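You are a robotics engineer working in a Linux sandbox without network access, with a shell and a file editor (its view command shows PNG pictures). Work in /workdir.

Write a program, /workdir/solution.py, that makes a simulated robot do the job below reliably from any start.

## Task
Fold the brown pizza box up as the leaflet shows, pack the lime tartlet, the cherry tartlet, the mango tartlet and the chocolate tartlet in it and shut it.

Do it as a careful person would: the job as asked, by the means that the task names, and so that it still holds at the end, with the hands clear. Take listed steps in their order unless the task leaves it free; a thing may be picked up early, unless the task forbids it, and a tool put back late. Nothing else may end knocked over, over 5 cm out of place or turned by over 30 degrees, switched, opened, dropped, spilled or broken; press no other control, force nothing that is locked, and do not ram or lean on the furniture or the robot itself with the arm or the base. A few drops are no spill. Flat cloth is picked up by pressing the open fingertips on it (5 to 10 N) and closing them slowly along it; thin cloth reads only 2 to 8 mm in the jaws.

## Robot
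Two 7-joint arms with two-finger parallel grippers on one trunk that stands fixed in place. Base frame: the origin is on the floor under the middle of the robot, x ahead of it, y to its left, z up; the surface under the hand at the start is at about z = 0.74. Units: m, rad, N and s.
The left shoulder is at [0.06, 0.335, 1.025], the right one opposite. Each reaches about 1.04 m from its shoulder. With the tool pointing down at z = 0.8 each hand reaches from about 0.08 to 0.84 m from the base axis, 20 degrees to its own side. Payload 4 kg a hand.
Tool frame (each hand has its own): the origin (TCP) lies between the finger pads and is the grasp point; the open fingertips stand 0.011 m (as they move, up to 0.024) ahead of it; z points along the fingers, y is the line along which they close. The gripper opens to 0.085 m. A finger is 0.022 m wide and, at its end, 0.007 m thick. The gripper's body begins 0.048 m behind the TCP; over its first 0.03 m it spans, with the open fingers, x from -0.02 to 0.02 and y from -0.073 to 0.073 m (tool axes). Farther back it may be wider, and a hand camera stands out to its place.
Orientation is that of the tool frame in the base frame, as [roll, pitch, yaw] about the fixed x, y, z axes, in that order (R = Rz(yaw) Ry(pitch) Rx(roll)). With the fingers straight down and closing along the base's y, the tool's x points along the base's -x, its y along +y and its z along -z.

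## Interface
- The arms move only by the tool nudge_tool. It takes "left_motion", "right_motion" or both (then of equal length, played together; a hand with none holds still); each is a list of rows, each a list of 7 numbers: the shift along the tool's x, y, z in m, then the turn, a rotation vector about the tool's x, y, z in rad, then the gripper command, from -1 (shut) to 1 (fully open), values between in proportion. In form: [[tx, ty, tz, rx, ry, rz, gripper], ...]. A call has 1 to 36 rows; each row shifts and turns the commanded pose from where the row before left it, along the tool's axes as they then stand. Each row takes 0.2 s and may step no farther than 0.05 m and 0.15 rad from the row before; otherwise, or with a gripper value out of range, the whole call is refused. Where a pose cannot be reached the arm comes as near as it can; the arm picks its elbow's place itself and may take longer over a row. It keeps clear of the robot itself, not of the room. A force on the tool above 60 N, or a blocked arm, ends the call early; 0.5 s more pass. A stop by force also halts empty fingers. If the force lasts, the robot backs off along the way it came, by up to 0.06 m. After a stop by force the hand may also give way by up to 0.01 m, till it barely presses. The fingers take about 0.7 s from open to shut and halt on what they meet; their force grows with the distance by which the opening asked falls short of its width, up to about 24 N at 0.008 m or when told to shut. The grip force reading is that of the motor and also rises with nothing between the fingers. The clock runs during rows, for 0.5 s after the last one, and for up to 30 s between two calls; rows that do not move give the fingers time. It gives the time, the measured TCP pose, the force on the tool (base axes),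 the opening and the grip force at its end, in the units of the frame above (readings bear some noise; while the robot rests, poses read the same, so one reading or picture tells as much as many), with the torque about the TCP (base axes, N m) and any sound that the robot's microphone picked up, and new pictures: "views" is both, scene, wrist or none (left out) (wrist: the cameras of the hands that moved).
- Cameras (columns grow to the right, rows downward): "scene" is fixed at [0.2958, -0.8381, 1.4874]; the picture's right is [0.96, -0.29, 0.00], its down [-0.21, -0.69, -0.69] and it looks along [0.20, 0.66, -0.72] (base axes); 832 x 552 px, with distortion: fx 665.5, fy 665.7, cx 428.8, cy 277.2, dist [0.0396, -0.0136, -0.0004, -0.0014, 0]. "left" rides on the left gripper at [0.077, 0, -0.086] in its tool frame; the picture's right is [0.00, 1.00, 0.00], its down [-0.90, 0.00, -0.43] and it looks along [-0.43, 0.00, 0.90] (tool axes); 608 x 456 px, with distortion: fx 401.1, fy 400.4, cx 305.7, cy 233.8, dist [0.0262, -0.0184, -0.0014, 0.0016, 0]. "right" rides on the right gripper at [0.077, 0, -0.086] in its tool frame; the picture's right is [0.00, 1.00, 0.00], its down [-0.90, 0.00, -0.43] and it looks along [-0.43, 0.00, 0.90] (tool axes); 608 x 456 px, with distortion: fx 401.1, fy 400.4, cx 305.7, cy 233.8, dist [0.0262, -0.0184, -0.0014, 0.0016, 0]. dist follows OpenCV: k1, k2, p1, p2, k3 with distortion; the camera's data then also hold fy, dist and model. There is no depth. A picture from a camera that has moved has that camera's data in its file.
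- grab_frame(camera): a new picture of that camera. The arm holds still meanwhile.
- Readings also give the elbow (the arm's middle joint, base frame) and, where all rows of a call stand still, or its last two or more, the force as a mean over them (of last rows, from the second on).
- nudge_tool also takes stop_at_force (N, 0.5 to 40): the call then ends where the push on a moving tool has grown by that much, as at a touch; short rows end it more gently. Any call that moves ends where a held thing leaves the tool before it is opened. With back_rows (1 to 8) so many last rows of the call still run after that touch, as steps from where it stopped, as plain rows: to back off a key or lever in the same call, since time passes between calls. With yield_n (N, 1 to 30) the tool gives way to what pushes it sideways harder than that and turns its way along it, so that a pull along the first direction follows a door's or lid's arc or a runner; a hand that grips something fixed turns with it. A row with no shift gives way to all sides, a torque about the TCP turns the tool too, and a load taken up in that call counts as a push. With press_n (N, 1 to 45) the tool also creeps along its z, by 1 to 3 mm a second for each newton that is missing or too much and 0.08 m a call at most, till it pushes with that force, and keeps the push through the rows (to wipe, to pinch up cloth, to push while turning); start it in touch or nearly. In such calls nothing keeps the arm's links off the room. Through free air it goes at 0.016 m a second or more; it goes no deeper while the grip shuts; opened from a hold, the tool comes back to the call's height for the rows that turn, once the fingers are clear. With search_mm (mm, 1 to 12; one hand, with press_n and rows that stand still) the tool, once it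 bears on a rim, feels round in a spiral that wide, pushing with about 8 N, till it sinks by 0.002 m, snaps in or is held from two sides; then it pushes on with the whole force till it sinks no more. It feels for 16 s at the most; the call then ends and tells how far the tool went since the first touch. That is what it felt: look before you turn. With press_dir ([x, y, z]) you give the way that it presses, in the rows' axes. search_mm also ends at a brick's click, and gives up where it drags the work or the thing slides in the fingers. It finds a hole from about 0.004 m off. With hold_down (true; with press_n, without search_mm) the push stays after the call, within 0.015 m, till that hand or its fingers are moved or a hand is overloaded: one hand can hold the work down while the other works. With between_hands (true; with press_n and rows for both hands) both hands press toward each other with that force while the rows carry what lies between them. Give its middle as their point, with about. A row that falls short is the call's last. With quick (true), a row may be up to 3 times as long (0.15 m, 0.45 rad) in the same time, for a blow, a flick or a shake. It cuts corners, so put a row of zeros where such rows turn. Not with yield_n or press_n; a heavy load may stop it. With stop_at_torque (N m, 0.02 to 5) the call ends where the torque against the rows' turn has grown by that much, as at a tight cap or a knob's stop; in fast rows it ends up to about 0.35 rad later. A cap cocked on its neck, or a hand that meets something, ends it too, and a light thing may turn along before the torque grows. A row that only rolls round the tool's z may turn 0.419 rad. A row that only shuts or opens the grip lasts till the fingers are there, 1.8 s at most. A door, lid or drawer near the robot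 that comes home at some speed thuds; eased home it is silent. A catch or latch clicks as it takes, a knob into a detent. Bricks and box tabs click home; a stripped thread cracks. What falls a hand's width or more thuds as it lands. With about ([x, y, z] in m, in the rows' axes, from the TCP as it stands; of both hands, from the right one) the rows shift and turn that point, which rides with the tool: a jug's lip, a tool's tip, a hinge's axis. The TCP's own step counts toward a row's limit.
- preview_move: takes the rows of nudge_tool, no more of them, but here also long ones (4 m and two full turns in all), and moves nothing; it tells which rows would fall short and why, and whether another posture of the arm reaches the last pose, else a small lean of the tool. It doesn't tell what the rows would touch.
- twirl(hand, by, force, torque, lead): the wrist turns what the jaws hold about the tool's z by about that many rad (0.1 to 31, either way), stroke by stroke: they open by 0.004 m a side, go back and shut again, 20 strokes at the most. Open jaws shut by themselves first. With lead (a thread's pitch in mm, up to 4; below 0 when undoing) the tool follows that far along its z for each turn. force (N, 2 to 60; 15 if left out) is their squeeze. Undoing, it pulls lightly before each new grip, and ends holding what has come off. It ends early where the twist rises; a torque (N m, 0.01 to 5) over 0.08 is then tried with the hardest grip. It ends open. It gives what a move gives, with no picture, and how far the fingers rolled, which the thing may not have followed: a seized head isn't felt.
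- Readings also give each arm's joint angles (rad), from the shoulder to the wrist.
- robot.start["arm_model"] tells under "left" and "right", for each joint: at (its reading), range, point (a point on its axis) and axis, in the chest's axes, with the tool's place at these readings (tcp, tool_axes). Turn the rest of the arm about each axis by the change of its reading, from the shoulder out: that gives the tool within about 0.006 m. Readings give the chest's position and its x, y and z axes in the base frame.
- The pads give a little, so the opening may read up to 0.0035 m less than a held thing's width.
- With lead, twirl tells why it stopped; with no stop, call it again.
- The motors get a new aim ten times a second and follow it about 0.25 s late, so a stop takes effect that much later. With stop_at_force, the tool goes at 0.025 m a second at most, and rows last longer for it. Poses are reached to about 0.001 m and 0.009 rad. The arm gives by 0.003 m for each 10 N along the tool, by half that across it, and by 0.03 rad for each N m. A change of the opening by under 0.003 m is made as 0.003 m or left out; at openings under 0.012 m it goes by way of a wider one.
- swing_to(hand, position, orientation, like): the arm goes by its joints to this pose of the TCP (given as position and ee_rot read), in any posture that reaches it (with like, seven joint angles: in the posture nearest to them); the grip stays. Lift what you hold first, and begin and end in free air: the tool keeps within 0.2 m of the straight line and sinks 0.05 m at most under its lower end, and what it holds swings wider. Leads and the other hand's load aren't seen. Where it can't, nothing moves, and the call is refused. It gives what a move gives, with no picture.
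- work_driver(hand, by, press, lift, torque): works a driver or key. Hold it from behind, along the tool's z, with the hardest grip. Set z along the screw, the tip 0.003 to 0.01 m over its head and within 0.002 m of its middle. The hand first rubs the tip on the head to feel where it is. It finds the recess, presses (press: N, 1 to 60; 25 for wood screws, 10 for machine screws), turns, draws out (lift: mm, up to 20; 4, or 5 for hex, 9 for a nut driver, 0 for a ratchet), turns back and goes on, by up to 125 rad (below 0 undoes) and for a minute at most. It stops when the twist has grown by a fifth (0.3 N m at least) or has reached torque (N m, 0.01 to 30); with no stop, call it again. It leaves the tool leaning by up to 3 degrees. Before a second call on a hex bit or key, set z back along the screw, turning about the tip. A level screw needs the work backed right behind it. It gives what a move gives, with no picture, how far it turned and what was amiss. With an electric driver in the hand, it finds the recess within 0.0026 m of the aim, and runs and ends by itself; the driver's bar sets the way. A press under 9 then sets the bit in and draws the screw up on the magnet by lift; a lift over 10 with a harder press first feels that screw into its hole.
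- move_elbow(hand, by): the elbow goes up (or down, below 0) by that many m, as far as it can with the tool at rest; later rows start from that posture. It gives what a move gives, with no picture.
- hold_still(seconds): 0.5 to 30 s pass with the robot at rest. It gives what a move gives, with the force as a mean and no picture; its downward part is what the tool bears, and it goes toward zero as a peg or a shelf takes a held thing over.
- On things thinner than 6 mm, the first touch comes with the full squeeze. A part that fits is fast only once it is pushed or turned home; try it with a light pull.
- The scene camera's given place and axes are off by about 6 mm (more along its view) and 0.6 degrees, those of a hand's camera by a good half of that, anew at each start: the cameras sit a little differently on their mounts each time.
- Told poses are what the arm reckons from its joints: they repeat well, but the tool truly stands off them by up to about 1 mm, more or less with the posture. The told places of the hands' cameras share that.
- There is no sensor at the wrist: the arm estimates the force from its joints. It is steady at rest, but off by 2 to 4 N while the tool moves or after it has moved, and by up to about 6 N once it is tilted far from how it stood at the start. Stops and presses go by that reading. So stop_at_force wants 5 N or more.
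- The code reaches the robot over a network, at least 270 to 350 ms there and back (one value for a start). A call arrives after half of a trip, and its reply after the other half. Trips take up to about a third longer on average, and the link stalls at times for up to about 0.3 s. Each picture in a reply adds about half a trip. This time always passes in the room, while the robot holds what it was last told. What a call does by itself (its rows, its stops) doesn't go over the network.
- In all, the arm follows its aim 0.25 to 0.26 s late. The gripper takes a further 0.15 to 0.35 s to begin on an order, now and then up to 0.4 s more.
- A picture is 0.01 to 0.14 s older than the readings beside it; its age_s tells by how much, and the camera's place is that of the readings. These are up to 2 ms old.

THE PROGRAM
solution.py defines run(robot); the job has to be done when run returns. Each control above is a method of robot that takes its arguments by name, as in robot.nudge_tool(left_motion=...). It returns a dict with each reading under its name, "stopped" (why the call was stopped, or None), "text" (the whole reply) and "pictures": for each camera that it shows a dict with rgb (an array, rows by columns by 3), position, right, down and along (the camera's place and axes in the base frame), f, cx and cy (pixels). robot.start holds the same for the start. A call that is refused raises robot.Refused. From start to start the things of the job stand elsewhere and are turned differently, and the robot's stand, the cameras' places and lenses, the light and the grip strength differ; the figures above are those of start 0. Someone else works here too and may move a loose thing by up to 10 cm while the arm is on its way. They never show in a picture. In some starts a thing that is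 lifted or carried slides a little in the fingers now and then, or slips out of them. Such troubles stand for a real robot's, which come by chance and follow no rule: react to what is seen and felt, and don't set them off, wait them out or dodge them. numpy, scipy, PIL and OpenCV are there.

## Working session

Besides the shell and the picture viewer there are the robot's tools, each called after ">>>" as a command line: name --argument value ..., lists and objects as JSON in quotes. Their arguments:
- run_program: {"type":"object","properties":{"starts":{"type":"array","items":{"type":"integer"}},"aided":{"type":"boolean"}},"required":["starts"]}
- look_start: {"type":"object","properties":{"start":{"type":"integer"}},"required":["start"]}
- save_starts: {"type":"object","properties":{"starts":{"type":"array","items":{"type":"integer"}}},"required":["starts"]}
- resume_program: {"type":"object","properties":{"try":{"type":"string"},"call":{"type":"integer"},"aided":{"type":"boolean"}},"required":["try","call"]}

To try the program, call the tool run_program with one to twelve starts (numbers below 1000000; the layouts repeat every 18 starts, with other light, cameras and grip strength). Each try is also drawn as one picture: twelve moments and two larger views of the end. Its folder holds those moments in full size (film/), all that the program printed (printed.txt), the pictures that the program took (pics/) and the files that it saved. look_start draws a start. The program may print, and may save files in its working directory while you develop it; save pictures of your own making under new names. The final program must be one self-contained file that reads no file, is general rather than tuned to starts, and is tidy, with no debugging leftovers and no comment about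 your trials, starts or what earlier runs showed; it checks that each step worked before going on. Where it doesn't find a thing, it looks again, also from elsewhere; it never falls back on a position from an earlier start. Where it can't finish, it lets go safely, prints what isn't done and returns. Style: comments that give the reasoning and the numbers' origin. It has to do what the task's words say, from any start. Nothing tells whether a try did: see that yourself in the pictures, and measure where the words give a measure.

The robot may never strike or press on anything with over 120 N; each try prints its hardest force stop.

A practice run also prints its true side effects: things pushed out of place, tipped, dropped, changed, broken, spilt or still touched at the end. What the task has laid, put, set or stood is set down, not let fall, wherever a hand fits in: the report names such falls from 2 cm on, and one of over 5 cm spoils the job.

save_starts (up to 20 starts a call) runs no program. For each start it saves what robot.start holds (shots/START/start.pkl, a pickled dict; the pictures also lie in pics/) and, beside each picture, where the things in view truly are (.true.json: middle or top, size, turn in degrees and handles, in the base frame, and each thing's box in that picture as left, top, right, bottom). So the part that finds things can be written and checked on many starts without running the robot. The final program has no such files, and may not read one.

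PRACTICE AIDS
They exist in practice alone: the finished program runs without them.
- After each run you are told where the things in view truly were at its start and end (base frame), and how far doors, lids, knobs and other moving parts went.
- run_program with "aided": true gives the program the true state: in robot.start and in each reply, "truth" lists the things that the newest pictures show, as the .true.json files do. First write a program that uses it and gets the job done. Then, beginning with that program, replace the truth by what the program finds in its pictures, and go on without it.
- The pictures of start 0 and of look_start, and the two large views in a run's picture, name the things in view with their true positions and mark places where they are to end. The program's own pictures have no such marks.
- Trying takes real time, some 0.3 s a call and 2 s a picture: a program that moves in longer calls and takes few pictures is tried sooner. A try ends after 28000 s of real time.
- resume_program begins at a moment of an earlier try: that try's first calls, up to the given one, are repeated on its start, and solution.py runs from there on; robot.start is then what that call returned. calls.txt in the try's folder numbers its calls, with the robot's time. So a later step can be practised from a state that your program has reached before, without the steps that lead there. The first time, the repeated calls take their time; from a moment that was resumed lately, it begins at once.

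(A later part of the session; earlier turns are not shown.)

```bash
cd /workdir; sed -n 1,330p src/p6.py
```

```text
# --------------------------------------------------------------------------- the job

# Where a finger comes down beside the blank to take hold of an edge (box frame).
BITE_SPOTS = vec((-153, 0, 0), (153, 0, 0), (-141, 243, 0), (141, 243, 0), (0, -209, 0), (0, 376, 0))
# Where the tartlets go: room for the fingers all round, and for the wings and the flap along the walls.
SLOTS = [vec(36, 40, CARD), vec(-36, 40, CARD), vec(36, -34, CARD), vec(-36, -34, CARD)]
# Places of the fingertips (x, y to the hand's own side, z) from which the cameras look outward for tartlets.
LOOKOUTS = [(600, 330, 350), (600, 150, 330), (440, 420, 330), (440, 150, 330)]


class Job:
    """The steps of the job. Each one starts from a fresh look and ends with one that checks it."""

    def __init__(self, robot):
        self.arms = Arms(robot)
        self.mounts = {hand: np.zeros(6) for hand in HANDS}
        self.box = self.table = None
        self.front = self.rear = None       # the hands on the front wall's side and on the lid's side
        self.tartlets = {}                  # where each was last seen, in the room
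        self.bias = np.zeros(3)             # from where the box is seen to where it is felt
        self.extra = dict.fromkeys(PANELS, 0)       # how much farther a crease has to be folded on another try

    # ------------------------------------------------------------------ seeing

    def shoot(self, paths):
        """Moves, comes to rest and takes a picture with each hand that moved."""
        self.arms.travel(paths, views='wrist')
        pictures = [Picture(self.arms.reply['pictures'][hand], self.mounts[hand], self.arms.gap[hand] < 5)
                    for hand in paths]
        for picture in pictures:
            self.tartlets.update(find_tartlets(picture))
        return pictures

    def headroom(self):
        return max(self.box.height() + 40, 110)

    def rise(self, hand):
        """A waypoint straight above the hand that clears the box."""
        tip, along = self.arms.tip(hand), self.arms.measured(hand)[1][:, 2] @ self.arms.frame.axes
        return Way(self.arms.nearest(hand, vec(*tip[:2], max(tip[2], self.headroom())), along))

    def shoot_box(self):
        """One camera above the tray and one above the lid, each looking toward its end of the box."""
        self.arms.frame = upright = Frame(hand=self.box.frame.hand)
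        standing = self.headroom() > 150
        paths = {}
        for hand, end, eye in ((self.front, -1, (0, -20 if standing else 15, 230)),
                               (self.rear, 1, (0, 130, 320) if standing else (0, 185, 230))):
            tip = upright.from_room(self.box.frame.to_room(eye)) + end * 77 * Y
            paths[hand] = [self.rise(hand), Way(self.arms.nearest(hand, tip), -Z, -end * Y, 0)]
        return self.shoot(paths)

    def look(self, creases=(), *guesses):
        """Finds the box anew and measures the named creases.

        Each guess holds angles that a step may have left; the one that suits the pictures best is taken.
        """
        folds = [{**self.box.folds, **guess} for guess in guesses or [{}]]
        frame = self.box.frame
        for again in (False, True):
            boxes = [Box(frame, guess) for guess in folds]
            self.box = max(boxes, key=Box.height)
            pictures = self.shoot_box()
            box = max((climb(pictures, box) for box in boxes), key=lambda result: result[1])[0]
            for name in creases:
                box = scan(pictures, box, name)
            box, share = refine(pictures, box, creases)
            # A box that has moved far is looked at again from right above its new place.
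            if share > 0.7 and (again or np.linalg.norm(box.frame.origin - frame.origin) < 30):
                self.box, self.arms.frame = box, box.frame.shifted(self.bias)
                return
            frame = box.frame
        raise Trouble('the box does not look as it should')

    def look_out(self, names):
        """Looks around from one place after another until the named tartlets have been seen."""
        self.arms.frame, pictures = ROOM, []
        for name in names:
            self.tartlets.pop(name, None)
        for x, y, z in LOOKOUTS:
            pictures += self.shoot({hand: [self.rise(hand), Way(vec(x, side * y, z), -Z, -side * Y, 0)]
                                    for hand, side in zip(HANDS, (1, -1))})
            if all(name in self.tartlets for name in names):
                return pictures
        pictures += self.shoot_box()
        missing = [name for name in names if name not in self.tartlets]
        if missing:
            raise Trouble('not in sight: the %s tartlet' % missing[0])
        return pictures

    def survey(self):
        """Finds the blank, the tartlets, the table's edge and the leaflet, and calibrates the hand cameras."""
        self.arms.frame, paths = ROOM, {}
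        for hand, side in zip(HANDS, (1, -1)):
            paths[hand] = [Way(vec(420, side * 230, 350), -Z, -X, 0)]
            if np.abs(np.subtract(self.arms.reply[hand + '_joint angles'], POSTURE)).max() > 2:
                self.arms.swing(hand, paths[hand][0].tip)
        first = self.shoot(paths)
        self.box = search_blank(first)
        self.front, self.rear = HANDS[::-1] if self.box.frame.hand > 0 else HANDS
        # Between the two views each hand makes a quarter turn, which tells its camera's offset from the box's.
        second = self.shoot_box()
        for mount in self.mounts.values():
            mount[:] = 0
        self.box, share = refine(first + second, refine(first + second, self.box)[0], calibrate=True)
        if share < 0.85:
            raise Trouble('the blank was not found')
        around = self.look_out([name for name in FILLINGS if name not in self.tartlets])
        self.table = Table(second + around, self.box, self.tartlets)

    # ------------------------------------------------------------------ handling a tartlet

    def grasp_for(self, name, hand, lean):
        """The fingers' direction and the camera's side for taking a tartlet where it stands (room frame).

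        The hand leans toward the robot if it has to reach far, and turns if a finger would have no room.
        """
        place, walls = self.tartlets[name], rim(self.box)[0][0]
        walls = walls[(walls[:, 2] > 6) & (walls[:, 2] < 120), :2]
        others = [spot[:2] for other, spot in self.tartlets.items() if other != name]

        def room(camera):
            fingers = place[:2] + np.outer([-41, 41], np.cross(Z, camera)[:2])
            return min([20, *(np.linalg.norm(fingers - spot, axis=1).min() - 27 for spot in others),
                        np.linalg.norm(fingers[:, None] - walls, axis=2).min(initial=20)])

        side = 1 if hand == 'left' else -1
        camera = max((turned(Z, side * yaw) @ -X for yaw in (0, 30, -30, 60, 90)), key=room)
        while lean < 35 and self.arms.overreach(hand, place + 60 * Z, -Z * cosd(lean) - camera * sind(lean)).any():
            lean += 5
        return -Z * cosd(lean) - camera * sind(lean), camera

    @staticmethod
    def grip_offset(along):
        """From a tartlet's foot to the fingertips that hold it by the rim, 4 mm clear of the ground."""
        return RIM * Z + along * (RIM - 4 - 11 * np.hypot(*along[:2])) / -along[2]

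    def pick(self, name, hand, lean=0):
        """Takes a tartlet by its rim; returns the fingers' direction."""
        arms = self.arms
        arms.frame, other = ROOM, HANDS[hand == 'left']
        arms.travel({other: [self.rise(other), Way(vec(430, 430 if other == 'left' else -430, 260), -Z, -X)]})
        for _ in range(4):
            place, (along, camera) = self.tartlets[name], self.grasp_for(name, hand, lean)
            offset = self.grip_offset(along)
            ways = [Way(place + offset + 60 * Z, along, camera, 85)]
            if np.linalg.norm(arms.tip(hand) - ways[0].tip) > 40:
                over = arms.nearest(hand, place + offset + self.headroom() * Z, along)
                ways = [self.rise(hand), Way(over, along, camera, 85)] + ways
            # It may have been moved while the hand was on its way, so the last look is from right above it.
            seen = find_tartlets(self.shoot({hand: ways})[0]).get(name)
            if seen is None:
                arms.move({hand: [self.rise(hand)]})
                self.look_out([name])
                raise Trouble('the %s tartlet was not where it had been' % name)
            if np.linalg.norm(seen - place) < 15:
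                break
        arms.move({hand: [Way(seen + offset + 48 * Z, gap=70, rows=3)]})
        arms.move({hand: [Way(seen + offset + self.ground(seen) * Z)]}, stop_at_force=8)
        # Asked for 49 mm the jaws stop at 50 to 52 and press with 3 to 5 N, under the 7 N that leave a dent.
        for _ in range(2):
            try:
                arms.move({hand: [Way(gap=49, rows=5)]})
                break
            except Trouble:
                pass        # the first touch is at times taken for a lost grip
        if arms.opening(hand) < 49.7 and arms.reply[hand + '_grip_force'] < 1.5:
            raise Trouble('the %s tartlet is not in the fingers' % name)
        return along, camera

    def ground(self, place):
        """The height of what lies under a place: card or the table."""
        x, y, _ = self.box.frame.from_room(place)
        flat = self.box.folds['back'] < 10
        return CARD if abs(x) < 91 and -97 < y < (323 if flat else 97) else 0

    def carry(self, name, hand, grasp, route):
        """Carries the held tartlet's foot along (room place, fingers' direction) pairs and sets it down."""
        arms, (along, camera) = self.arms, grasp
        route = [(vec(*self.tartlets[name][:2], route[0][0][2]), along)] + route
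        ways = [Way(place + self.grip_offset(direction), direction, camera, rows=2) for place, direction in route]
        try:
            arms.move({hand: ways[:-1]}, step=25)
            if arms.opening(hand) < 49.5 and arms.reply[hand + '_grip_force'] < 1:
                raise Trouble('the %s tartlet slipped out' % name)
            arms.move({hand: [Way(ways[-1].tip + 6 * Z), Way(ways[-1].tip, rows=3), Way()]}, step=15)
        finally:
            # Also after a stop: a tartlet that is still held is lowered until it stands, never let fall.
            self.let_go(name, hand)

    def let_go(self, name, hand):
        arms = self.arms
        offset = self.grip_offset(arms.measured(hand)[1][:, 2])
        place = (arms.tip(hand) - offset) * vec(1, 1, 0)
        down = place + offset + self.ground(place) * Z
        if arms.opening(hand) > 49.5 and arms.tip(hand)[2] > down[2] + 3:
            with suppress(Trouble):
                arms.move({hand: [Way(down)]}, stop_at_force=6)
        self.tartlets[name] = place
        arms.move({hand: [Way(gap=63, rows=4), Way(arms.tip(hand) + 10 * Z, rows=2), Way(arms.tip(hand) + 65 * Z)]})

    def carry_height(self, name, places):
        """A tartlet goes just above the table, so that a slip does no harm, unless another is in the way."""
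        line = np.vstack([np.linspace(start[:2], end[:2], 30) for start, end in zip(places, places[1:])])
        near = any(np.linalg.norm(line - spot[:2], axis=1).min() < 82
                   for other, spot in self.tartlets.items() if other != name)
        return 38 if near else 10

    def make_room(self, frames, margin):
        """Sets aside any tartlet that the box, going through these places, or the fingers at its edges would hit."""
        outline = np.vstack([rim(Box(frame, self.box.folds))[0][0, ::3, :2] for frame in frames])
        spots = frames[-1].to_room(BITE_SPOTS)[:, :2]

        def clearance(places):
            return np.minimum(KDTree(outline).query(places[..., :2])[0] - 32, KDTree(spots).query(places[..., :2])[0] - 48)

        for name in FILLINGS:
            if clearance(self.tartlets[name]) >= margin:
                continue
            hand = 'left' if self.tartlets[name][1] > 0 else 'right'
            self.arms.frame = ROOM
            free = GRID[::3, ::3][mean_over(self.table.top, 0, 45)[::3, ::3] > 0.98]
            free = free[(clearance(free) > margin + 15) & (np.abs(free[:, 1]) < 540)]
            for other, place in self.tartlets.items():
                free = free[np.linalg.norm(free - place, axis=1) > (100 if other != name else 0)]
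            free = [place for place in free[np.argsort(np.linalg.norm(free - self.tartlets[name], axis=1))]
                    if place[0] > 370 and not self.arms.overreach(hand, place + 60 * Z).any()]
            if not free:
                raise Trouble('no room to set the %s tartlet aside' % name)
            grasp = self.pick(name, hand)
            height = self.carry_height(name, [self.tartlets[name], free[0]])
            self.carry(name, hand, grasp, [(free[0] + height * Z, grasp[0]), (free[0], grasp[0])])
            self.look()

    # ------------------------------------------------------------------ placing the box

    def slide_box(self, lowest, highest):
        """Slides the box square in front of the robot, its floor's middle between these x.

        Two fingertips press on the card and draw it along. They slip on it as it slips on the table:
        it follows 0.7 of a shift and 0.4 of a turn, so it takes some strokes with a look after each.
        """
        arms, side = self.arms, self.box.frame.hand
        for _ in range(10):
            frame = self.box.frame
            x, y, yaw = frame.pose
            if lowest <= x <= highest and -120 <= side * y <= -60 and abs(yaw) < 1.5:
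                return
            inset = min((highest - lowest) / 2, 15)
            goal = Frame(np.clip(x, lowest + inset, highest - inset), side * np.clip(side * y, -105, -75), 0, side)
            self.make_room([Frame(*pose, side) for pose in np.linspace(frame.pose, goal.pose, 9)[1:]], 8)
            if self.box.frame is not frame:
                continue
            arms.frame, middle = ROOM, frame.to_room((0, 100, 0))
            shift = goal.to_room((0, 100, 0)) - middle
            grips = {self.front: frame.to_room((0, -30, CARD)), self.rear: frame.to_room((0, 235, CARD))}
            turns = {hand: np.radians(-yaw) * np.cross(Z, grip - middle) for hand, grip in grips.items()}
            slips = {hand: shift * (1 / 0.7 - 1) + turns[hand] * (1 / 0.4 - 1) for hand in HANDS}
            part = min(1, 90 / max(np.linalg.norm(slip) for slip in slips.values()))
            strokes = {hand: part * (shift + turns[hand] + slips[hand]) for hand in HANDS}
            rows = 6 + int(max(np.linalg.norm(stroke) for stroke in strokes.values()) / 6)
            down, along_card, up = {}, {}, {}
            for hand, stroke in strokes.items():
                start = grips[hand] - part * slips[hand] / 2
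                start[0] = max(start[0], self.table.edge + 20)
                along = unit(max((arms.overreach(hand, tip) for tip in (start, start + stroke)), key=np.linalg.norm)
                             - WRIST * Z)
                start[2] += 11 * np.hypot(*along[:2])
                above = arms.nearest(hand, start + 90 * Z, along)
                down[hand] = [Way(above, along, -X, 0), Way(start + 10 * Z), Way(start, rows=2), Way(push=-12 * Z, rows=2)]
                along_card[hand] = [Way(start + stroke, push=6 * unit(stroke) - 12 * Z, rows=rows), Way(rows=2)]
                up[hand] = [Way(start + stroke, push=-8 * Z), Way(start + stroke + 6 * Z, rows=2)]
            arms.travel({hand: down[hand][:1] for hand in HANDS})
            arms.move({hand: down[hand][1:] for hand in HANDS})
            with suppress(Trouble):     # a fingertip that catches only ends this stroke
                arms.move({hand: along_card[hand] + up[hand] for hand in HANDS})
                self.box = self.box.with_values([], frame.pose + part * (goal.pose - frame.pose))
            self.look()
        raise Trouble('the box does not slide into place')

    def place_blank(self):
        """Both arms must reach all edges, and a finger needs 30 mm between the far edge and the leaflet."""
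        leaflet, edge = self.table.leaflet, self.table.edge
        beside = np.abs(leaflet[:, 1] * self.box.frame.hand - 10) < 260
        highest = min(562, leaflet[beside, 0].min(initial=1000) - 182)
        lowest = max(edge + 150, min(490, highest - 20))
        if lowest > highest - 10:
            # The table's edge must not lie where a finger feels for the card: let the near edges overhang instead.
            lowest, highest = edge + 101, edge + 111
        self.slide_box(lowest, highest)
        self.make_room([self.box.frame], 4)

    # ------------------------------------------------------------------ folding

    def approach(self, paths):
        """Brings both hands in from their own ends of the box, so that they don't meet on the way."""
        apart = max(0, 230 - (paths[self.rear][0].tip[1] - paths[self.front][0].tip[1])) / 2
        first = {}
        for hand, end in ((self.front, -1), (self.rear, 1)):
            way = paths[hand][0]
            first[hand] = [Way(self.arms.nearest(hand, way.tip + vec(0, end * apart, 20), way.along),
                               way.along, way.camera, way.gap)]
        self.arms.travel(first)
        self.arms.move(paths)

    def leave(self):
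        """Lifts both hands off the box and draws them apart."""
        tips = {hand: self.arms.tip(hand) for hand in HANDS}
        apart = max(0, 230 - (tips[self.rear][1] - tips[self.front][1])) / 2
        paths = {}
        for hand, end in ((self.front, -1), (self.rear, 1)):
            above = self.rise(hand)
            paths[hand] = [Way(tips[hand] + 3 * Z, rows=2), above, Way(above.tip + end * apart * Y)]
        self.arms.move(paths)

    def bite(self, hand, fold, squeeze, rises):
        """Lifts a panel that lies flat on the table, where no finger gets under it.

        The peg presses against the card's edge and takes it up by friction, first a little and then far
        enough for the crease to keep 12 degrees. Each touch also measures where the edge is.
        """
        arms, out = self.arms, fold.out

        def lifting(angle):
            return (-squeeze * np.interp(angle, [15, 35], [1, 0.8]) * fold.radial(angle)
                    + fold.lift * min(1, 0.13 + 0.095 * angle) * fold.normal(angle))

        for rise in rises:
            # A light push on the table keeps the tip as low as it can be.
```

```bash
cd /workdir; sed -n 330,660p src/p6.py; cat src/tail.py src/mk.sh
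```

```text
            # A light push on the table keeps the tip as low as it can be.
            arms.move({hand: [fold.way(0, -4 * Z, 2, off=3), Way(rows=2), fold.way(0, -4 * Z),
                              Way(push=-squeeze * out - 3 * Z, rows=3), Way(rows=2)]})
            miss = (arms.tip(hand) - fold.way(0).tip) @ out
            if abs(miss) > 6 or arms.force(hand) @ out > -0.35 * squeeze:
                raise Trouble('the edge is not where it was seen')
            arms.frame = arms.frame.shifted(miss * out)
            angles = fold.angle_at(np.r_[0, 0, np.arange(1, min(rise, 6)), np.arange(6, rise, 2), rise])
            arms.move({hand: [fold.way(0, -squeeze * out - 3 * Z, 2)] + [fold.way(a, lifting(a)) for a in angles]})
            if arms.force(hand) @ out > -0.3 * squeeze:
                raise Trouble('the finger slipped off the edge')
            # Card that snaps back loses its set, so it is eased down.
            back = np.linspace(1, 0.35, 5)[1:] * angles[-1]
            arms.move({hand: [fold.way(a, -0.7 * squeeze * fold.radial(a)) for a in back] + [fold.way(back[-1], None, 3, off=4)]})

    def push_up(self, hand, fold, start, top, lean, ears=0.0):
        """Folds a panel that stands `start` degrees off the table on to `top`; returns the force's course."""
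        depth = min(fold.length * sind(start) - 1.5, 12)

        def push(angle):
            lift = fold.lift * min(1, 0.2 + (angle - start) / 25)
            if angle < 40:      # the edge is still carried by friction
                inward = min(2 + 1.85 * fold.lift, 1.1 * fold.lift / sind(angle))
                return -inward * fold.out + Z * (lift - inward * sind(angle)) / cosd(angle)
            if angle < 90:
                return -fold.out * lift / sind(angle)
            return (lift + ears * max(0, angle - 131)) * fold.normal(angle)

        angles = [*np.arange(start, 45, 3), *np.arange(max(start, 48), top, 6), top, top, top]
        self.arms.move({hand: [fold.way(start, None, 2, depth, off=4), Way(rows=2), fold.way(start, push(start), 3, depth)]
                        + [fold.way(a, push(a), 1, np.interp(a, [12, 50, 70], [depth, 12, 9]), np.interp(a, [50, top], [0, lean]))
                           for a in angles]})
        return push

    def start_fold(self, name, fold, pusher, holder, hold, squeeze=21, rise=25):
        """Holds the box and gets the peg under a panel's edge; returns the angle from which to push on."""
        arms, start = self.arms, self.box.folds[name]
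        self.make_room([self.box.frame], 0)
        outside = fold.way(0, off=7) if start < 11 else fold.way(start, off=10)
        self.approach({holder: hold[0], pusher: [Way(vec(*outside.tip[:2], 100), -Z, fold.camera, 0), Way(outside.tip + 8 * Z)]})
        if start >= 11:
            arms.move({holder: hold[1]})
            return start
        arms.move({holder: hold[1], pusher: [fold.way(0, -4 * Z, 3, off=5)]})
        self.bite(pusher, fold, squeeze, (3, rise))
        return 12 if fold.length < 50 else 8

    def crease(self, name, fold, pusher, holder, hold, top, least, ears=0.0):
        """Folds a panel past its place, to `top`, so that it springs back to at least `least`."""
        if self.box.folds[name] >= least:
            return
        arms, lean, top = self.arms, 12, min(top + self.extra[name], 165)
        start = self.start_fold(name, fold, pusher, holder, hold, rise=25 if fold.length > 40 else 20)
        aim = top - 3
        push = self.push_up(pusher, fold, start, aim, lean, ears)
        for _ in range(3):
            short = top - fold.angle_under(arms.tip(pusher), lean)
            if short < 1:
                break
            aim += short
            arms.move({pusher: [fold.way(aim, push(top), 2, 9, lean), Way(rows=2)]})
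        arms.wait(8)
        arms.move({pusher: [fold.way(a, fold.lift * fold.normal(a) * max(0, (a / top - KEPT) / (1 - KEPT)), 1, 9,
                                     np.interp(a, [50, top], [0, lean])) for a in np.arange(top, KEPT * top - 15, -8)]})
        self.leave()
        self.look([name], {name: KEPT * top})
        if self.box.folds[name] < least:
            if self.box.folds[name] > least - 20:
                self.extra[name] += (least + 3 - self.box.folds[name]) / KEPT
            raise Trouble('the %s stands at %.0f degrees' % (name, self.box.folds[name]))

    def crease_across(self, name, across, y, half_width, length, **angles):
        """A side or a wing. The arm on that end of the box reaches farther, so it takes the far place of the two.

        The other hand holds the card down in line with the push and leans out of the pusher's way.
        """
        own, other = (self.rear, self.front) if y > 100 else (self.front, self.rear)
        pusher, holder = (own, other) if across > 0 else (other, own)
        hold = holding((-40 * across, y), (-0.42 if across > 0 else 0.15) * X, vec(8 * across, 0, -36))
        self.crease(name, Fold((across * half_width, y), across * X, length, -X, 6), pusher, holder, hold, **angles)

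    def fold_side(self, across):
        # Sides that lean out leave the front wall without a stop; past 92 degrees their ears catch on the floor.
        self.crease_across(SIDES[across] + ' side', across, 0, 91.4, 43.3, top=145, least=82, ears=0.6)

    def fold_wing(self, across):
        # Wings that lean in a little find their own way inside the walls as the lid comes down.
        self.crease_across(SIDES[across] + ' wing', across, 243, 87, 35.5, top=156, least=89)

    def fold_flap(self):
        # Left short of square, the flap later presses against the front wall, and that keeps the lid shut.
        self.crease('flap', Fold((0, 322.7), Y, 35, -Y, 6), self.rear, self.front,
                    holding((0, 175), -0.4 * Y, vec(0, 8, -36)), top=112, least=56)

    def fold_ears(self, end):
        arms, top = self.arms, 146
        pusher, holder = (self.front, self.rear) if end < 0 else (self.rear, self.front)
        names = {across: '%s %s ear' % (word, 'front' if end < 0 else 'back') for across, word in SIDES.items()}
        hold = holding((0, -125 * end), -0.3 * end * Y, -15 * Z)
        self.approach({holder: hold[0] + hold[1], pusher: [Way(vec(0, 130 * end, 100), -Z, -X, 0)]})
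        for across in [across for across, name in names.items() if self.box.folds[name] < 60]:
            start = around_ear(across, end, -42)
            arms.move({pusher: [Way(start.tip + 70 * Z), start]
                       + [around_ear(across, end, a) for a in [*range(-30, top, 10), top]]})
            arms.wait(4)
            # On the way back the peg must not slide outward along the ear: that would drag the side open.
            back = [around_ear(across, end, a) for a in range(top - 10, 104, -10)]
            clear = back[-1].tip + 27 * end * Y
            arms.move({pusher: back + [Way(clear, rows=4), Way(clear + 70 * Z)]})
        self.leave()
        self.look([*names.values(), 'near side', 'far side'], dict.fromkeys(names.values(), 83))
        if min(self.box.folds[name] for name in names.values()) < 60:
            raise Trouble('an ear still stands out')

    def fold_front(self):
        """Raises the front wall and, without letting go, rolls the inner wall over the ears until its tabs click."""
        arms, pusher, holder = self.arms, self.front, self.rear
        fold, hold = Fold((0, -96.6), -Y, 91.4, Y, 3), holding((0, 80), 0.6 * Y, vec(0, -4, -36))

        def roll(holder_push, *ways):
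            arms.move({pusher: list(ways), holder: [Way(push=vec(0, *holder_push), rows=sum(way.rows for way in ways))]})

        if self.box.folds['front'] > 80 and self.box.folds['inner'] > 80:
            return
        if self.box.folds['inner'] < 25:
            self.push_up(pusher, fold, self.start_fold('front', fold, pusher, holder, hold, squeeze=12, rise=40), 97, 0)
            roll((-3, -38), *[over_front(a, 36) for a in (30, 40, 50, 60, 70)])
            roll((0, -38), over_front(80, 35), over_front(90, 33), over_front(100, 33))
        else:
            # A wall that has sprung back is curled already: push it upright and ride over its top.
            self.approach({holder: hold[0] + hold[1], pusher: [Way(vec(0, -165, 100), -Z, Y, 0), Way(vec(0, -165, 32))]})
            roll((-3, -38), Way(vec(0, -109, 36), push=4 * Y, rows=8), Way(vec(0, -107, 47), push=vec(0, 5, -2), rows=4),
                 Way(vec(0, -98, 49), push=vec(0, 5, -9), rows=4), Way(vec(0, -70, 45), push=vec(0, 3, -8), rows=5))
        roll((0, -38), over_front(110, 33), over_front(120, 34), over_front(130, 35))
        # The holder bears down harder as the tabs scrape over the floor, which takes up to 27 N.
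        roll((5, -46), over_front(140, 36), over_front(148, 37), over_front(155, 38))
        roll((12, -50), over_front(160, 38, (-14, -1)), over_front(165, 38, (-22, 0), 3))
        roll((18, -50), over_front(170, 38, (-27, 1), 3), over_front(175, 38, (-30, 2), 3), over_front(180, 38, (-30, 0), 4))
        # Now the inner wall lies against the ears, which tells where the box is more exactly than the cameras.
        wall = arms.tip(pusher)[1] - 11
        felt = arms.frame.to_room((0, wall + 89.8, 0))
        # Turned to a flat side, the fingers widen above the wall and press its top, which drives the tabs home.
        roll((7, -40), at_foot(wall, 0, 12, (-14, 2), 4), *[at_foot(wall, turn, 12, (-14, 0)) for turn in range(15, 91, 15)])
        roll((6, -36), at_foot(wall, 90, 6, (-13, -12), 4), at_foot(wall, 90, 5, (-13, -36), 8), Way(rows=2))
        roll((0, -30), at_foot(wall + 1, 90, 8, (0, 0), 5), at_foot(wall + 15, 90, 12, (0, 0)), at_foot(wall + 25, 90, 70, (0, 0)))
        self.leave()
        upright = dict.fromkeys(['near side', 'far side', 'near front ear', 'far front ear'], 89)
        self.look(['front'], {'front': 89.5, 'top': 80, 'inner': 99, **upright}, {'front': 52, 'top': 40, 'inner': 63})
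        if self.box.folds['front'] < 80 or self.box.folds['inner'] < 80:
            raise Trouble('the front wall did not lock')
        self.bias = np.clip(self.box.frame.from_room(felt)[1], -4, 4) * Y
        arms.frame = self.box.frame.shifted(self.bias)

    # ------------------------------------------------------------------ the lid

    def raise_lid(self):
        """Folds the back wall up; it springs back to about 45 degrees and leaves the lid standing open."""
        arms, hand, holder, flap = self.arms, self.rear, self.front, self.box.folds['flap']
        hold = holding((0, -55), -0.45 * Y, -25 * Z)
        toward_robot = max(0, self.box.frame.pose[0] - 530) / WRIST * X

        def by_flap(slope, radius=14, gap=0, pull=3):
            radial, (along, inward) = lid_axes(slope + flap)[0], lid_axes(slope)
            return Way(lid_point(slope / 2, slope / 2, 182.9) + radius * radial, toward_robot - radial, -X, gap,
                       pull * along + 1.2 * min(1, slope / 25) * inward)

        def under(slope, off=0):
            way = on_lid(slope / 2, slope / 2, 184.2, 48, 0)
            return Way(lid_point(slope / 2, slope / 2, 184.2) - MID * lid_axes(slope)[1] + 20 * way.along
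                       - 12.5 * vec(0, -cosd(48), sind(48)) + off * Y, way.along, -X, 0)

        if self.box.folds['back'] + self.box.folds['lid'] < 18:
            # Lifted by its flap and set back, the lid stays high enough for a finger to get under it.
            self.approach({holder: hold[0], hand: [by_flap(0, 100, 26, 0), by_flap(0, 45, 26, 0)]})
            arms.move({holder: hold[1], hand: [by_flap(0, 14, 26, 0), Way(gap=0, rows=6)]})
            arms.move({hand: [by_flap(slope) for slope in (0, 1, *range(4, 65, 4))]})
            arms.wait(4)
            arms.move({hand: [by_flap(slope, pull=0) for slope in range(60, 23, -4)] + [Way(gap=26, rows=5), by_flap(24, 55, 26, 0)]})
        else:
            self.approach({holder: hold[0] + hold[1], hand: [Way(vec(0, 380, self.headroom() + 20), -Z, -X, 0)]})
        start = under(16, 45)
        # The back wall's crease is the stiffer one, so it only folds if the finger pushes close to it.
        arms.move({hand: [Way(start.tip + 70 * Z, start.along, -X, 0), start] + [under(slope) for slope in range(16, 41, 6)]
                   + [on_lid(*at) for at in ((23, 25, 162, 50), (28, 32, 160, 58), (30, 32, 160, 65), (31, 32, 110, 65),
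                                             (33, 30, 60, 63), (38, 30, 45, 57))]}, step=20)
        arms.move({hand: [on_lid(back, 30, 45, np.interp(back, [40, 90], [57, 20])) for back in range(45, 91, 5)]
                   + [on_lid(90, 35, 45, 20, 6, 0.4, 3)]}, step=20)
        arms.wait(6)
        arms.move({hand: [on_lid(back, np.interp(back, [45, 90], [15, 30]), 45, np.interp(back, [52, 102], [57, 20]), 0)
                          for back in range(90, 44, -5)]}, step=20)
        tip = arms.tip(hand)
        arms.move({hand: [Way(tip + vec(0, 100, 40)), Way(tip + vec(0, 190, 140))],
                   holder: [Way(arms.tip(holder) + 3 * Z, rows=2), Way(arms.tip(holder) + 100 * Z)]})
        self.look(['back'], {'back': 43, 'lid': 15})
        if self.box.folds['back'] < 30:
            raise Trouble('the back wall is not up')

    def shut(self):
        """One hand brings the lid over; the other holds the box, and then tucks the flap in behind the front wall."""
        arms, hand, other, rest = self.arms, self.rear, self.front, self.box.folds['flap']
        start = on_lid(44, 16, 45, 57, 0)
        # The tartlets fill the floor, so the box is held by the front wall's top.
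        self.approach({other: [Way(vec(0, -99, 80), -Z + 0.75 * Y, -X, 0), Way(vec(0, -99, 47), rows=4), Way(push=vec(0, 3, -16), rows=3)],
                       hand: [Way(vec(0, 360, 260), -Z - 0.5 * Y, -X, 0), Way(start.tip + vec(0, 170, 90), start.along)]})
        arms.move({hand: [Way(start.tip + vec(0, 100, 40)), start]
                   + [on_lid(back, np.interp(back, [50, 90], [19, 30]), 45, np.interp(back, [50, 90], [57, 20]))
                      for back in range(50, 91, 5)]}, step=20)
        arms.move({hand: [on_lid(90, lid, 45, 20, None, 0.2) for lid in range(33, 61, 3)]})
        arms.move({other: [Way(vec(0, -103, 52), rows=3), Way(vec(0, -140, 70)), Way(vec(0, -150, 110), -Z + 0.36 * Y, Y)]})
        arms.move({hand: [on_lid(90, lid, 45, 20) for lid in (62, 64, 66, 68)]})
        arms.move({other: [on_flap(158, rest, rest, 15, 1), on_flap(158, rest, rest, 0, 3)]})
        # At 100 degrees the flap just clears the wall; folded much farther it would lose the spring that holds the lid.
        for slopes, flaps in (((158, 158), (rest, 94)), ((158, 165), (94, 100)), ((165, 170.6), (100, 100))):
            steps = np.linspace(*zip(slopes, flaps), 7 if slopes[1] == 158 else 4)[1:]
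            share = np.interp(steps[:, 1], [rest, 94], [0.2, 1])
            arms.move({other: [on_flap(slope, flap, rest) for slope, flap in steps],
                       hand: [on_lid(90, slope - 90, 45, 20, 5 + 6 * part, 0.15 * part, 2) for slope, part in zip(steps[:, 0], share)]})
        tip = arms.tip(other)
        arms.move({other: [Way(tip + vec(0, -6, 2), rows=4), Way(tip + vec(0, -25, 8), rows=2), Way(vec(0, -120, 100))],
                   hand: [on_lid(90, 81, 45, 20, 8, 0, 6)]})
        arms.move({other: [Way(vec(0, -68, 100), -Z + 0.2 * Y), Way(vec(0, -68, 80)), Way(vec(0, -68, 47.5), rows=10),
                           Way(push=-3 * Z, rows=3)]})
        arms.move({hand: [Way(arms.tip(hand) + vec(0, 20, 40), rows=4), Way(vec(0, 180, 130))]})
        arms.wait(4)
        arms.move({other: [Way(vec(0, -65, 55), rows=5), Way(vec(0, -80, 130))]})
        arms.wait(3)
        tucked = dict.fromkeys(['flap', 'near wing', 'far wing', 'near back ear', 'far back ear'], 89)
        self.look(['lid'], {'back': 88, 'lid': 92, **tucked}, {'back': 50, 'lid': 50})
        if self.box.folds['back'] + self.box.folds['lid'] < 176:
            raise Trouble('the lid does not stay shut')

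    # ------------------------------------------------------------------ packing

    def packed(self, name):
        """Whether a tartlet stands on the box's floor, clear of the wings and the flap."""
        return np.abs(self.box.frame.from_room(self.tartlets[name]) - 2 * Y)[:2].max() < 49

    def pack_one(self):
        frame = self.box.frame
        places = {name: frame.from_room(place) for name, place in self.tartlets.items()}
        gate = vec(-130, 300, 0)
        # From behind the lid the way leads round its near side, so whichever stands nearest to that goes first.
        name = min((name for name in FILLINGS if not self.packed(name)),
                   key=lambda name: np.linalg.norm(places[name] - (gate if places[name][1] > 0 else vec(0, -150, 0))))
        behind = places[name][1] > 0
        slot = max(SLOTS if behind else SLOTS[2:] + SLOTS[:2],
                   key=lambda slot: min(66, *(np.linalg.norm(slot - place) for other, place in places.items() if other != name)))
        hand = self.rear if behind else self.front
        grasp = along, camera = self.pick(name, hand, 15 if behind else 0)
        x, y, _ = start = frame.from_room(self.tartlets[name])
        if max(abs(x), abs(y)) < 110:
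            route = [start]
        elif y > 100:
            route = [vec(x, max(y, gate[1]), 0), gate] if x > gate[0] else [vec(x, y, 0)]
            route.append(vec(gate[0], slot[1], 0))
        else:
            route = [start * 140 / max(abs(x), abs(y))]
        route = [frame.to_room(place) for place in route]
        height = self.carry_height(name, [self.tartlets[name]] + route)
        # Beside the lid the hand leans just enough to keep its body clear of it.
        beside = -Z * cosd(15) - camera * sind(15) if y > 100 else along
        slot = frame.to_room(slot)
        self.carry(name, hand, grasp, [(place + height * Z, beside if index else along) for index, place in enumerate(route)]
                   + [(route[-1] + 55 * Z, beside), (slot * vec(1, 1, 0) + 55 * Z, along), (slot, along)])

    def pack(self):
        while not all(map(self.packed, FILLINGS)):
            self.pack_one()
        for name in FILLINGS:
            del self.tartlets[name]
        self.look()
        if len(self.tartlets) < len(FILLINGS):
            self.look_out([name for name in FILLINGS if name not in self.tartlets])
        if not all(map(self.packed, FILLINGS)):
            raise Trouble('a tartlet is not in the box')

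    # ------------------------------------------------------------------ the whole

    def steps(self):
        """Each step's name, its work, and the creases that a failed try may have left anywhere."""
        return [('find the things', self.survey, []),
                ('slide the blank into reach', self.place_blank, []),
                ('fold the near side', lambda: self.fold_side(-1), ['near side']),
                ('fold the far side', lambda: self.fold_side(1), ['far side']),
                ('fold the front ears', lambda: self.fold_ears(-1), ['near front ear', 'far front ear']),
                ('fold the back ears', lambda: self.fold_ears(1), ['near back ear', 'far back ear']),
                ('lock the front wall', self.fold_front, ['front']),
                ('crease the near wing', lambda: self.fold_wing(-1), ['near wing']),
                ('crease the far wing', lambda: self.fold_wing(1), ['far wing']),
                ('crease the flap', self.fold_flap, ['flap']),
                ("slide the box back from the table's edge", lambda: self.slide_box(self.table.edge + 145, 640), []),
                ('raise the back wall', self.raise_lid, ['back', 'lid']),
                ('pack the tartlets', self.pack, []),
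                ('shut the lid', self.shut, ['back', 'lid'])]

    def attempt(self, work, creases, tries):
        """Does a step; after a failure the hands draw back, the box is looked at, and the step begins again."""
        for count in range(tries):
            try:
                if count:
                    self.arms.withdraw(130)
                    if self.table:
                        self.look(creases)
                work()
                return True
            except (Trouble, self.arms.robot.Refused) as trouble:
                print('  trouble:', trouble)
        return False


def run(robot):
    job = Job(robot)
    steps = job.steps()
    for index, (name, work, creases) in enumerate(steps):
        if not job.attempt(work, creases, 6 if work == job.pack else 3):
            with suppress(Trouble, robot.Refused):
                job.arms.withdraw(150)
            print('Not done: ' + '; '.join(step[0] for step in steps[index:]) + '.')
            return
    print('Done: the box is folded, packed and shut.')

# ======== DEV TAIL ========
import pickle,base64,builtins,sys
np.set_printoptions(precision=1,suppress=True,linewidth=200)
RESUME=None; STOP=None
LOG=open('log.txt','w'); CALLS=[0]; TR={}
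def log(*a):
    builtins.print(f'[{CALLS[0]}]',*a,file=LOG,flush=True)
def print(*a): log(*a); builtins.print(f'[{CALLS[0]}]',*a)
def truth(res):
    t=res.get('truth') or []
    if isinstance(t,dict): t=t.get('things',t)
    return {x['name'].replace('brown pizza box','').strip() or 'box':x for x in t}
class Spy:
    def __init__(s,r): s.r=r; s.start=r.start; s.Refused=r.Refused; s.job=None
    def __getattr__(s,n):
        def call(**k):
            CALLS[0]+=1; res=getattr(s.r,n)(**k)
            if res.get('pictures') and res.get('truth'): TR.clear(); TR.update(truth(res))
            if n=='grab_frame': return res
            a=s.job.arms; old=a.reply; a.reply=res; f=sys._getframe(2); f=f.f_back if f.f_code.co_name in('travel','roll') else f; nm=f.f_code.co_name+'<'+f.f_back.f_code.co_name
            o=' '.join(f"{h[0]}{a.tip(h)} F{a.force(h)}"+(f" g{a.opening(h):.1f}/{res[h+'_grip_force']}" if a.opening(h)>1 else '') for h in HANDS); a.reply=old
            x=[l[:260] for l in res['text'].splitlines() if any(w in l for w in('out of reach','heard','itself','stopped'))]
            log(f"{res['time_s']:.0f}s {nm}:{f.f_lineno}",o,*x)
            return res
        return call
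def tname(n,hand):
    n={'front':'front wall','top':'wall top','inner':'inner wall','back':'back wall','flap':'lid flap'}.get(n,n).replace(' wing',' lid wing')
    return n.replace('near','left' if hand>0 else 'right').replace('far','right' if hand>0 else 'left')
def report(job,names):
    b=job.box; o=f'box{b.frame.pose}'
    if 'box' in TR: o+=f" err{b.frame.pose[:2]-in_mm(TR['box']['centre'])[:2]} yaw{(TR['box']['yaw']+90)%180-90}"
    for n in names: o+=f" {n}={b.folds[n]:.1f}/{TR.get(tname(n,b.frame.hand),{}).get('now')}"
    return o
_refine=refine
def refine(p,b,names=(),calibrate=False):
    r=_refine(p,b,names,calibrate); log(f'  refine {r[1]:.2f}',r[0].frame.pose,{n:round(r[0].folds[n],1) for n in names}); return r
_look=Job.look
def look(self,creases=(),*g):
    try: _look(self,creases,*g)
    finally: log('  LOOK',report(self,creases),f'bias{self.bias[1]:.1f} |',' '.join(f"{''.join(w[0] for w in n.split())}={v['now']}" for n,v in sorted(TR.items()) if abs(v.get('now',0))>2))
Job.look=look
def peek(job,tag,cam='scene'):
    res=job.arms.robot.grab_frame(camera=cam) if cam else None
    log('  PEEK',tag,' '.join(f"{''.join(w[0] for w in n.split())}={v['now']}" for n,v in sorted(TR.items()) if abs(v.get('now',0))>2), in_mm(TR['box']['centre'])[:2]-job.box.frame.pose[:2] if 'box' in TR else '')
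EXP=None
def run(robot):
    spy=Spy(robot)
    if RESUME:
        first,CALLS[0],d,ad=pickle.loads(base64.b64decode(RESUME[min(RESUME,key=lambda t:abs(t-robot.start['time_s']))])); spy.start=dict(robot.start,arm_model=ad['model'])
        job=Job(spy); job.arms.__dict__.update(ad); d=dict(d); box=d.pop('box'); tab=d.pop('table'); job.__dict__.update(d)
        job.box=Box(Frame(*box[0],box[1]),box[2]); job.arms.frame=job.box.frame; job.table=Table.__new__(Table); job.table.edge,job.table.leaflet=tab[0],tab[1].astype(float); job.table.top=np.unpackbits(tab[2])[:GRID[...,0].size].reshape(GRID.shape[:2])>0
    else: job=Job(spy); first=0
    spy.job=job; steps=job.steps()
    if EXP and not EXP(job,first): return
    for i,(name,work,creases) in list(enumerate(steps))[first:STOP]:
        if job.table:
            d={k:v for k,v in job.__dict__.items() if k!='arms'}; d['box']=(job.box.frame.pose,job.box.frame.hand,job.box.folds); d['table']=(job.table.edge,job.table.leaflet[::7].astype(np.int16),np.packbits(job.table.top))
            pickle.dump((i,CALLS[0],d,{k:v for k,v in job.arms.__dict__.items() if k not in('robot','reply','frame')}),open(f'state{i}.pkl','wb'))
        log('STEP',i,name)
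        ok=job.attempt(work,creases,TRIES if work!=job.pack else 2*TRIES)
        if job.box: log('END',i,f"{job.arms.reply['time_s']:.0f}s",report(job,creases))
        if i==0 and ok: log('TABLE',job.table.edge,job.tartlets,job.mounts)
        if not ok: print('FAILED',i,name); break
    else: print('finished')
TRIES=3
#!/bin/bash
# mk.sh final | mk.sh dev ["extra python"] | mk.sh res "TRY:STEP ..." ["extra python"]
cd /workdir; cat src/p0.py src/p[1-6].py > solution.py 2>/dev/null
[ "$1" = final ] && exit
cat src/tail.py >> solution.py
if [ "$1" = res ]; then python3 - $2 <<'P'
import sys,base64,pickle
out={}
for a in sys.argv[1:]:
    t,s=a.split(':'); b=open(f'runs/{t}/state{s}.pkl','rb').read(); c=pickle.loads(b)[1]
    tm={int(l.split()[0]):float(l.split()[1]) for l in open(f'runs/{t}/calls.txt') if l.split()[0].isdigit()}[c]
    out[tm]=base64.b64encode(b); print(t,'step',s,'call',c,'time',tm)
open('solution.py','a').write('RESUME='+repr(out)+'\n')
P
echo "$3" >> solution.py; else echo "$2" >> solution.py; fi
python3 -m pyflakes solution.py 2>/dev/null | head; python3 -m py_compile solution.py
```

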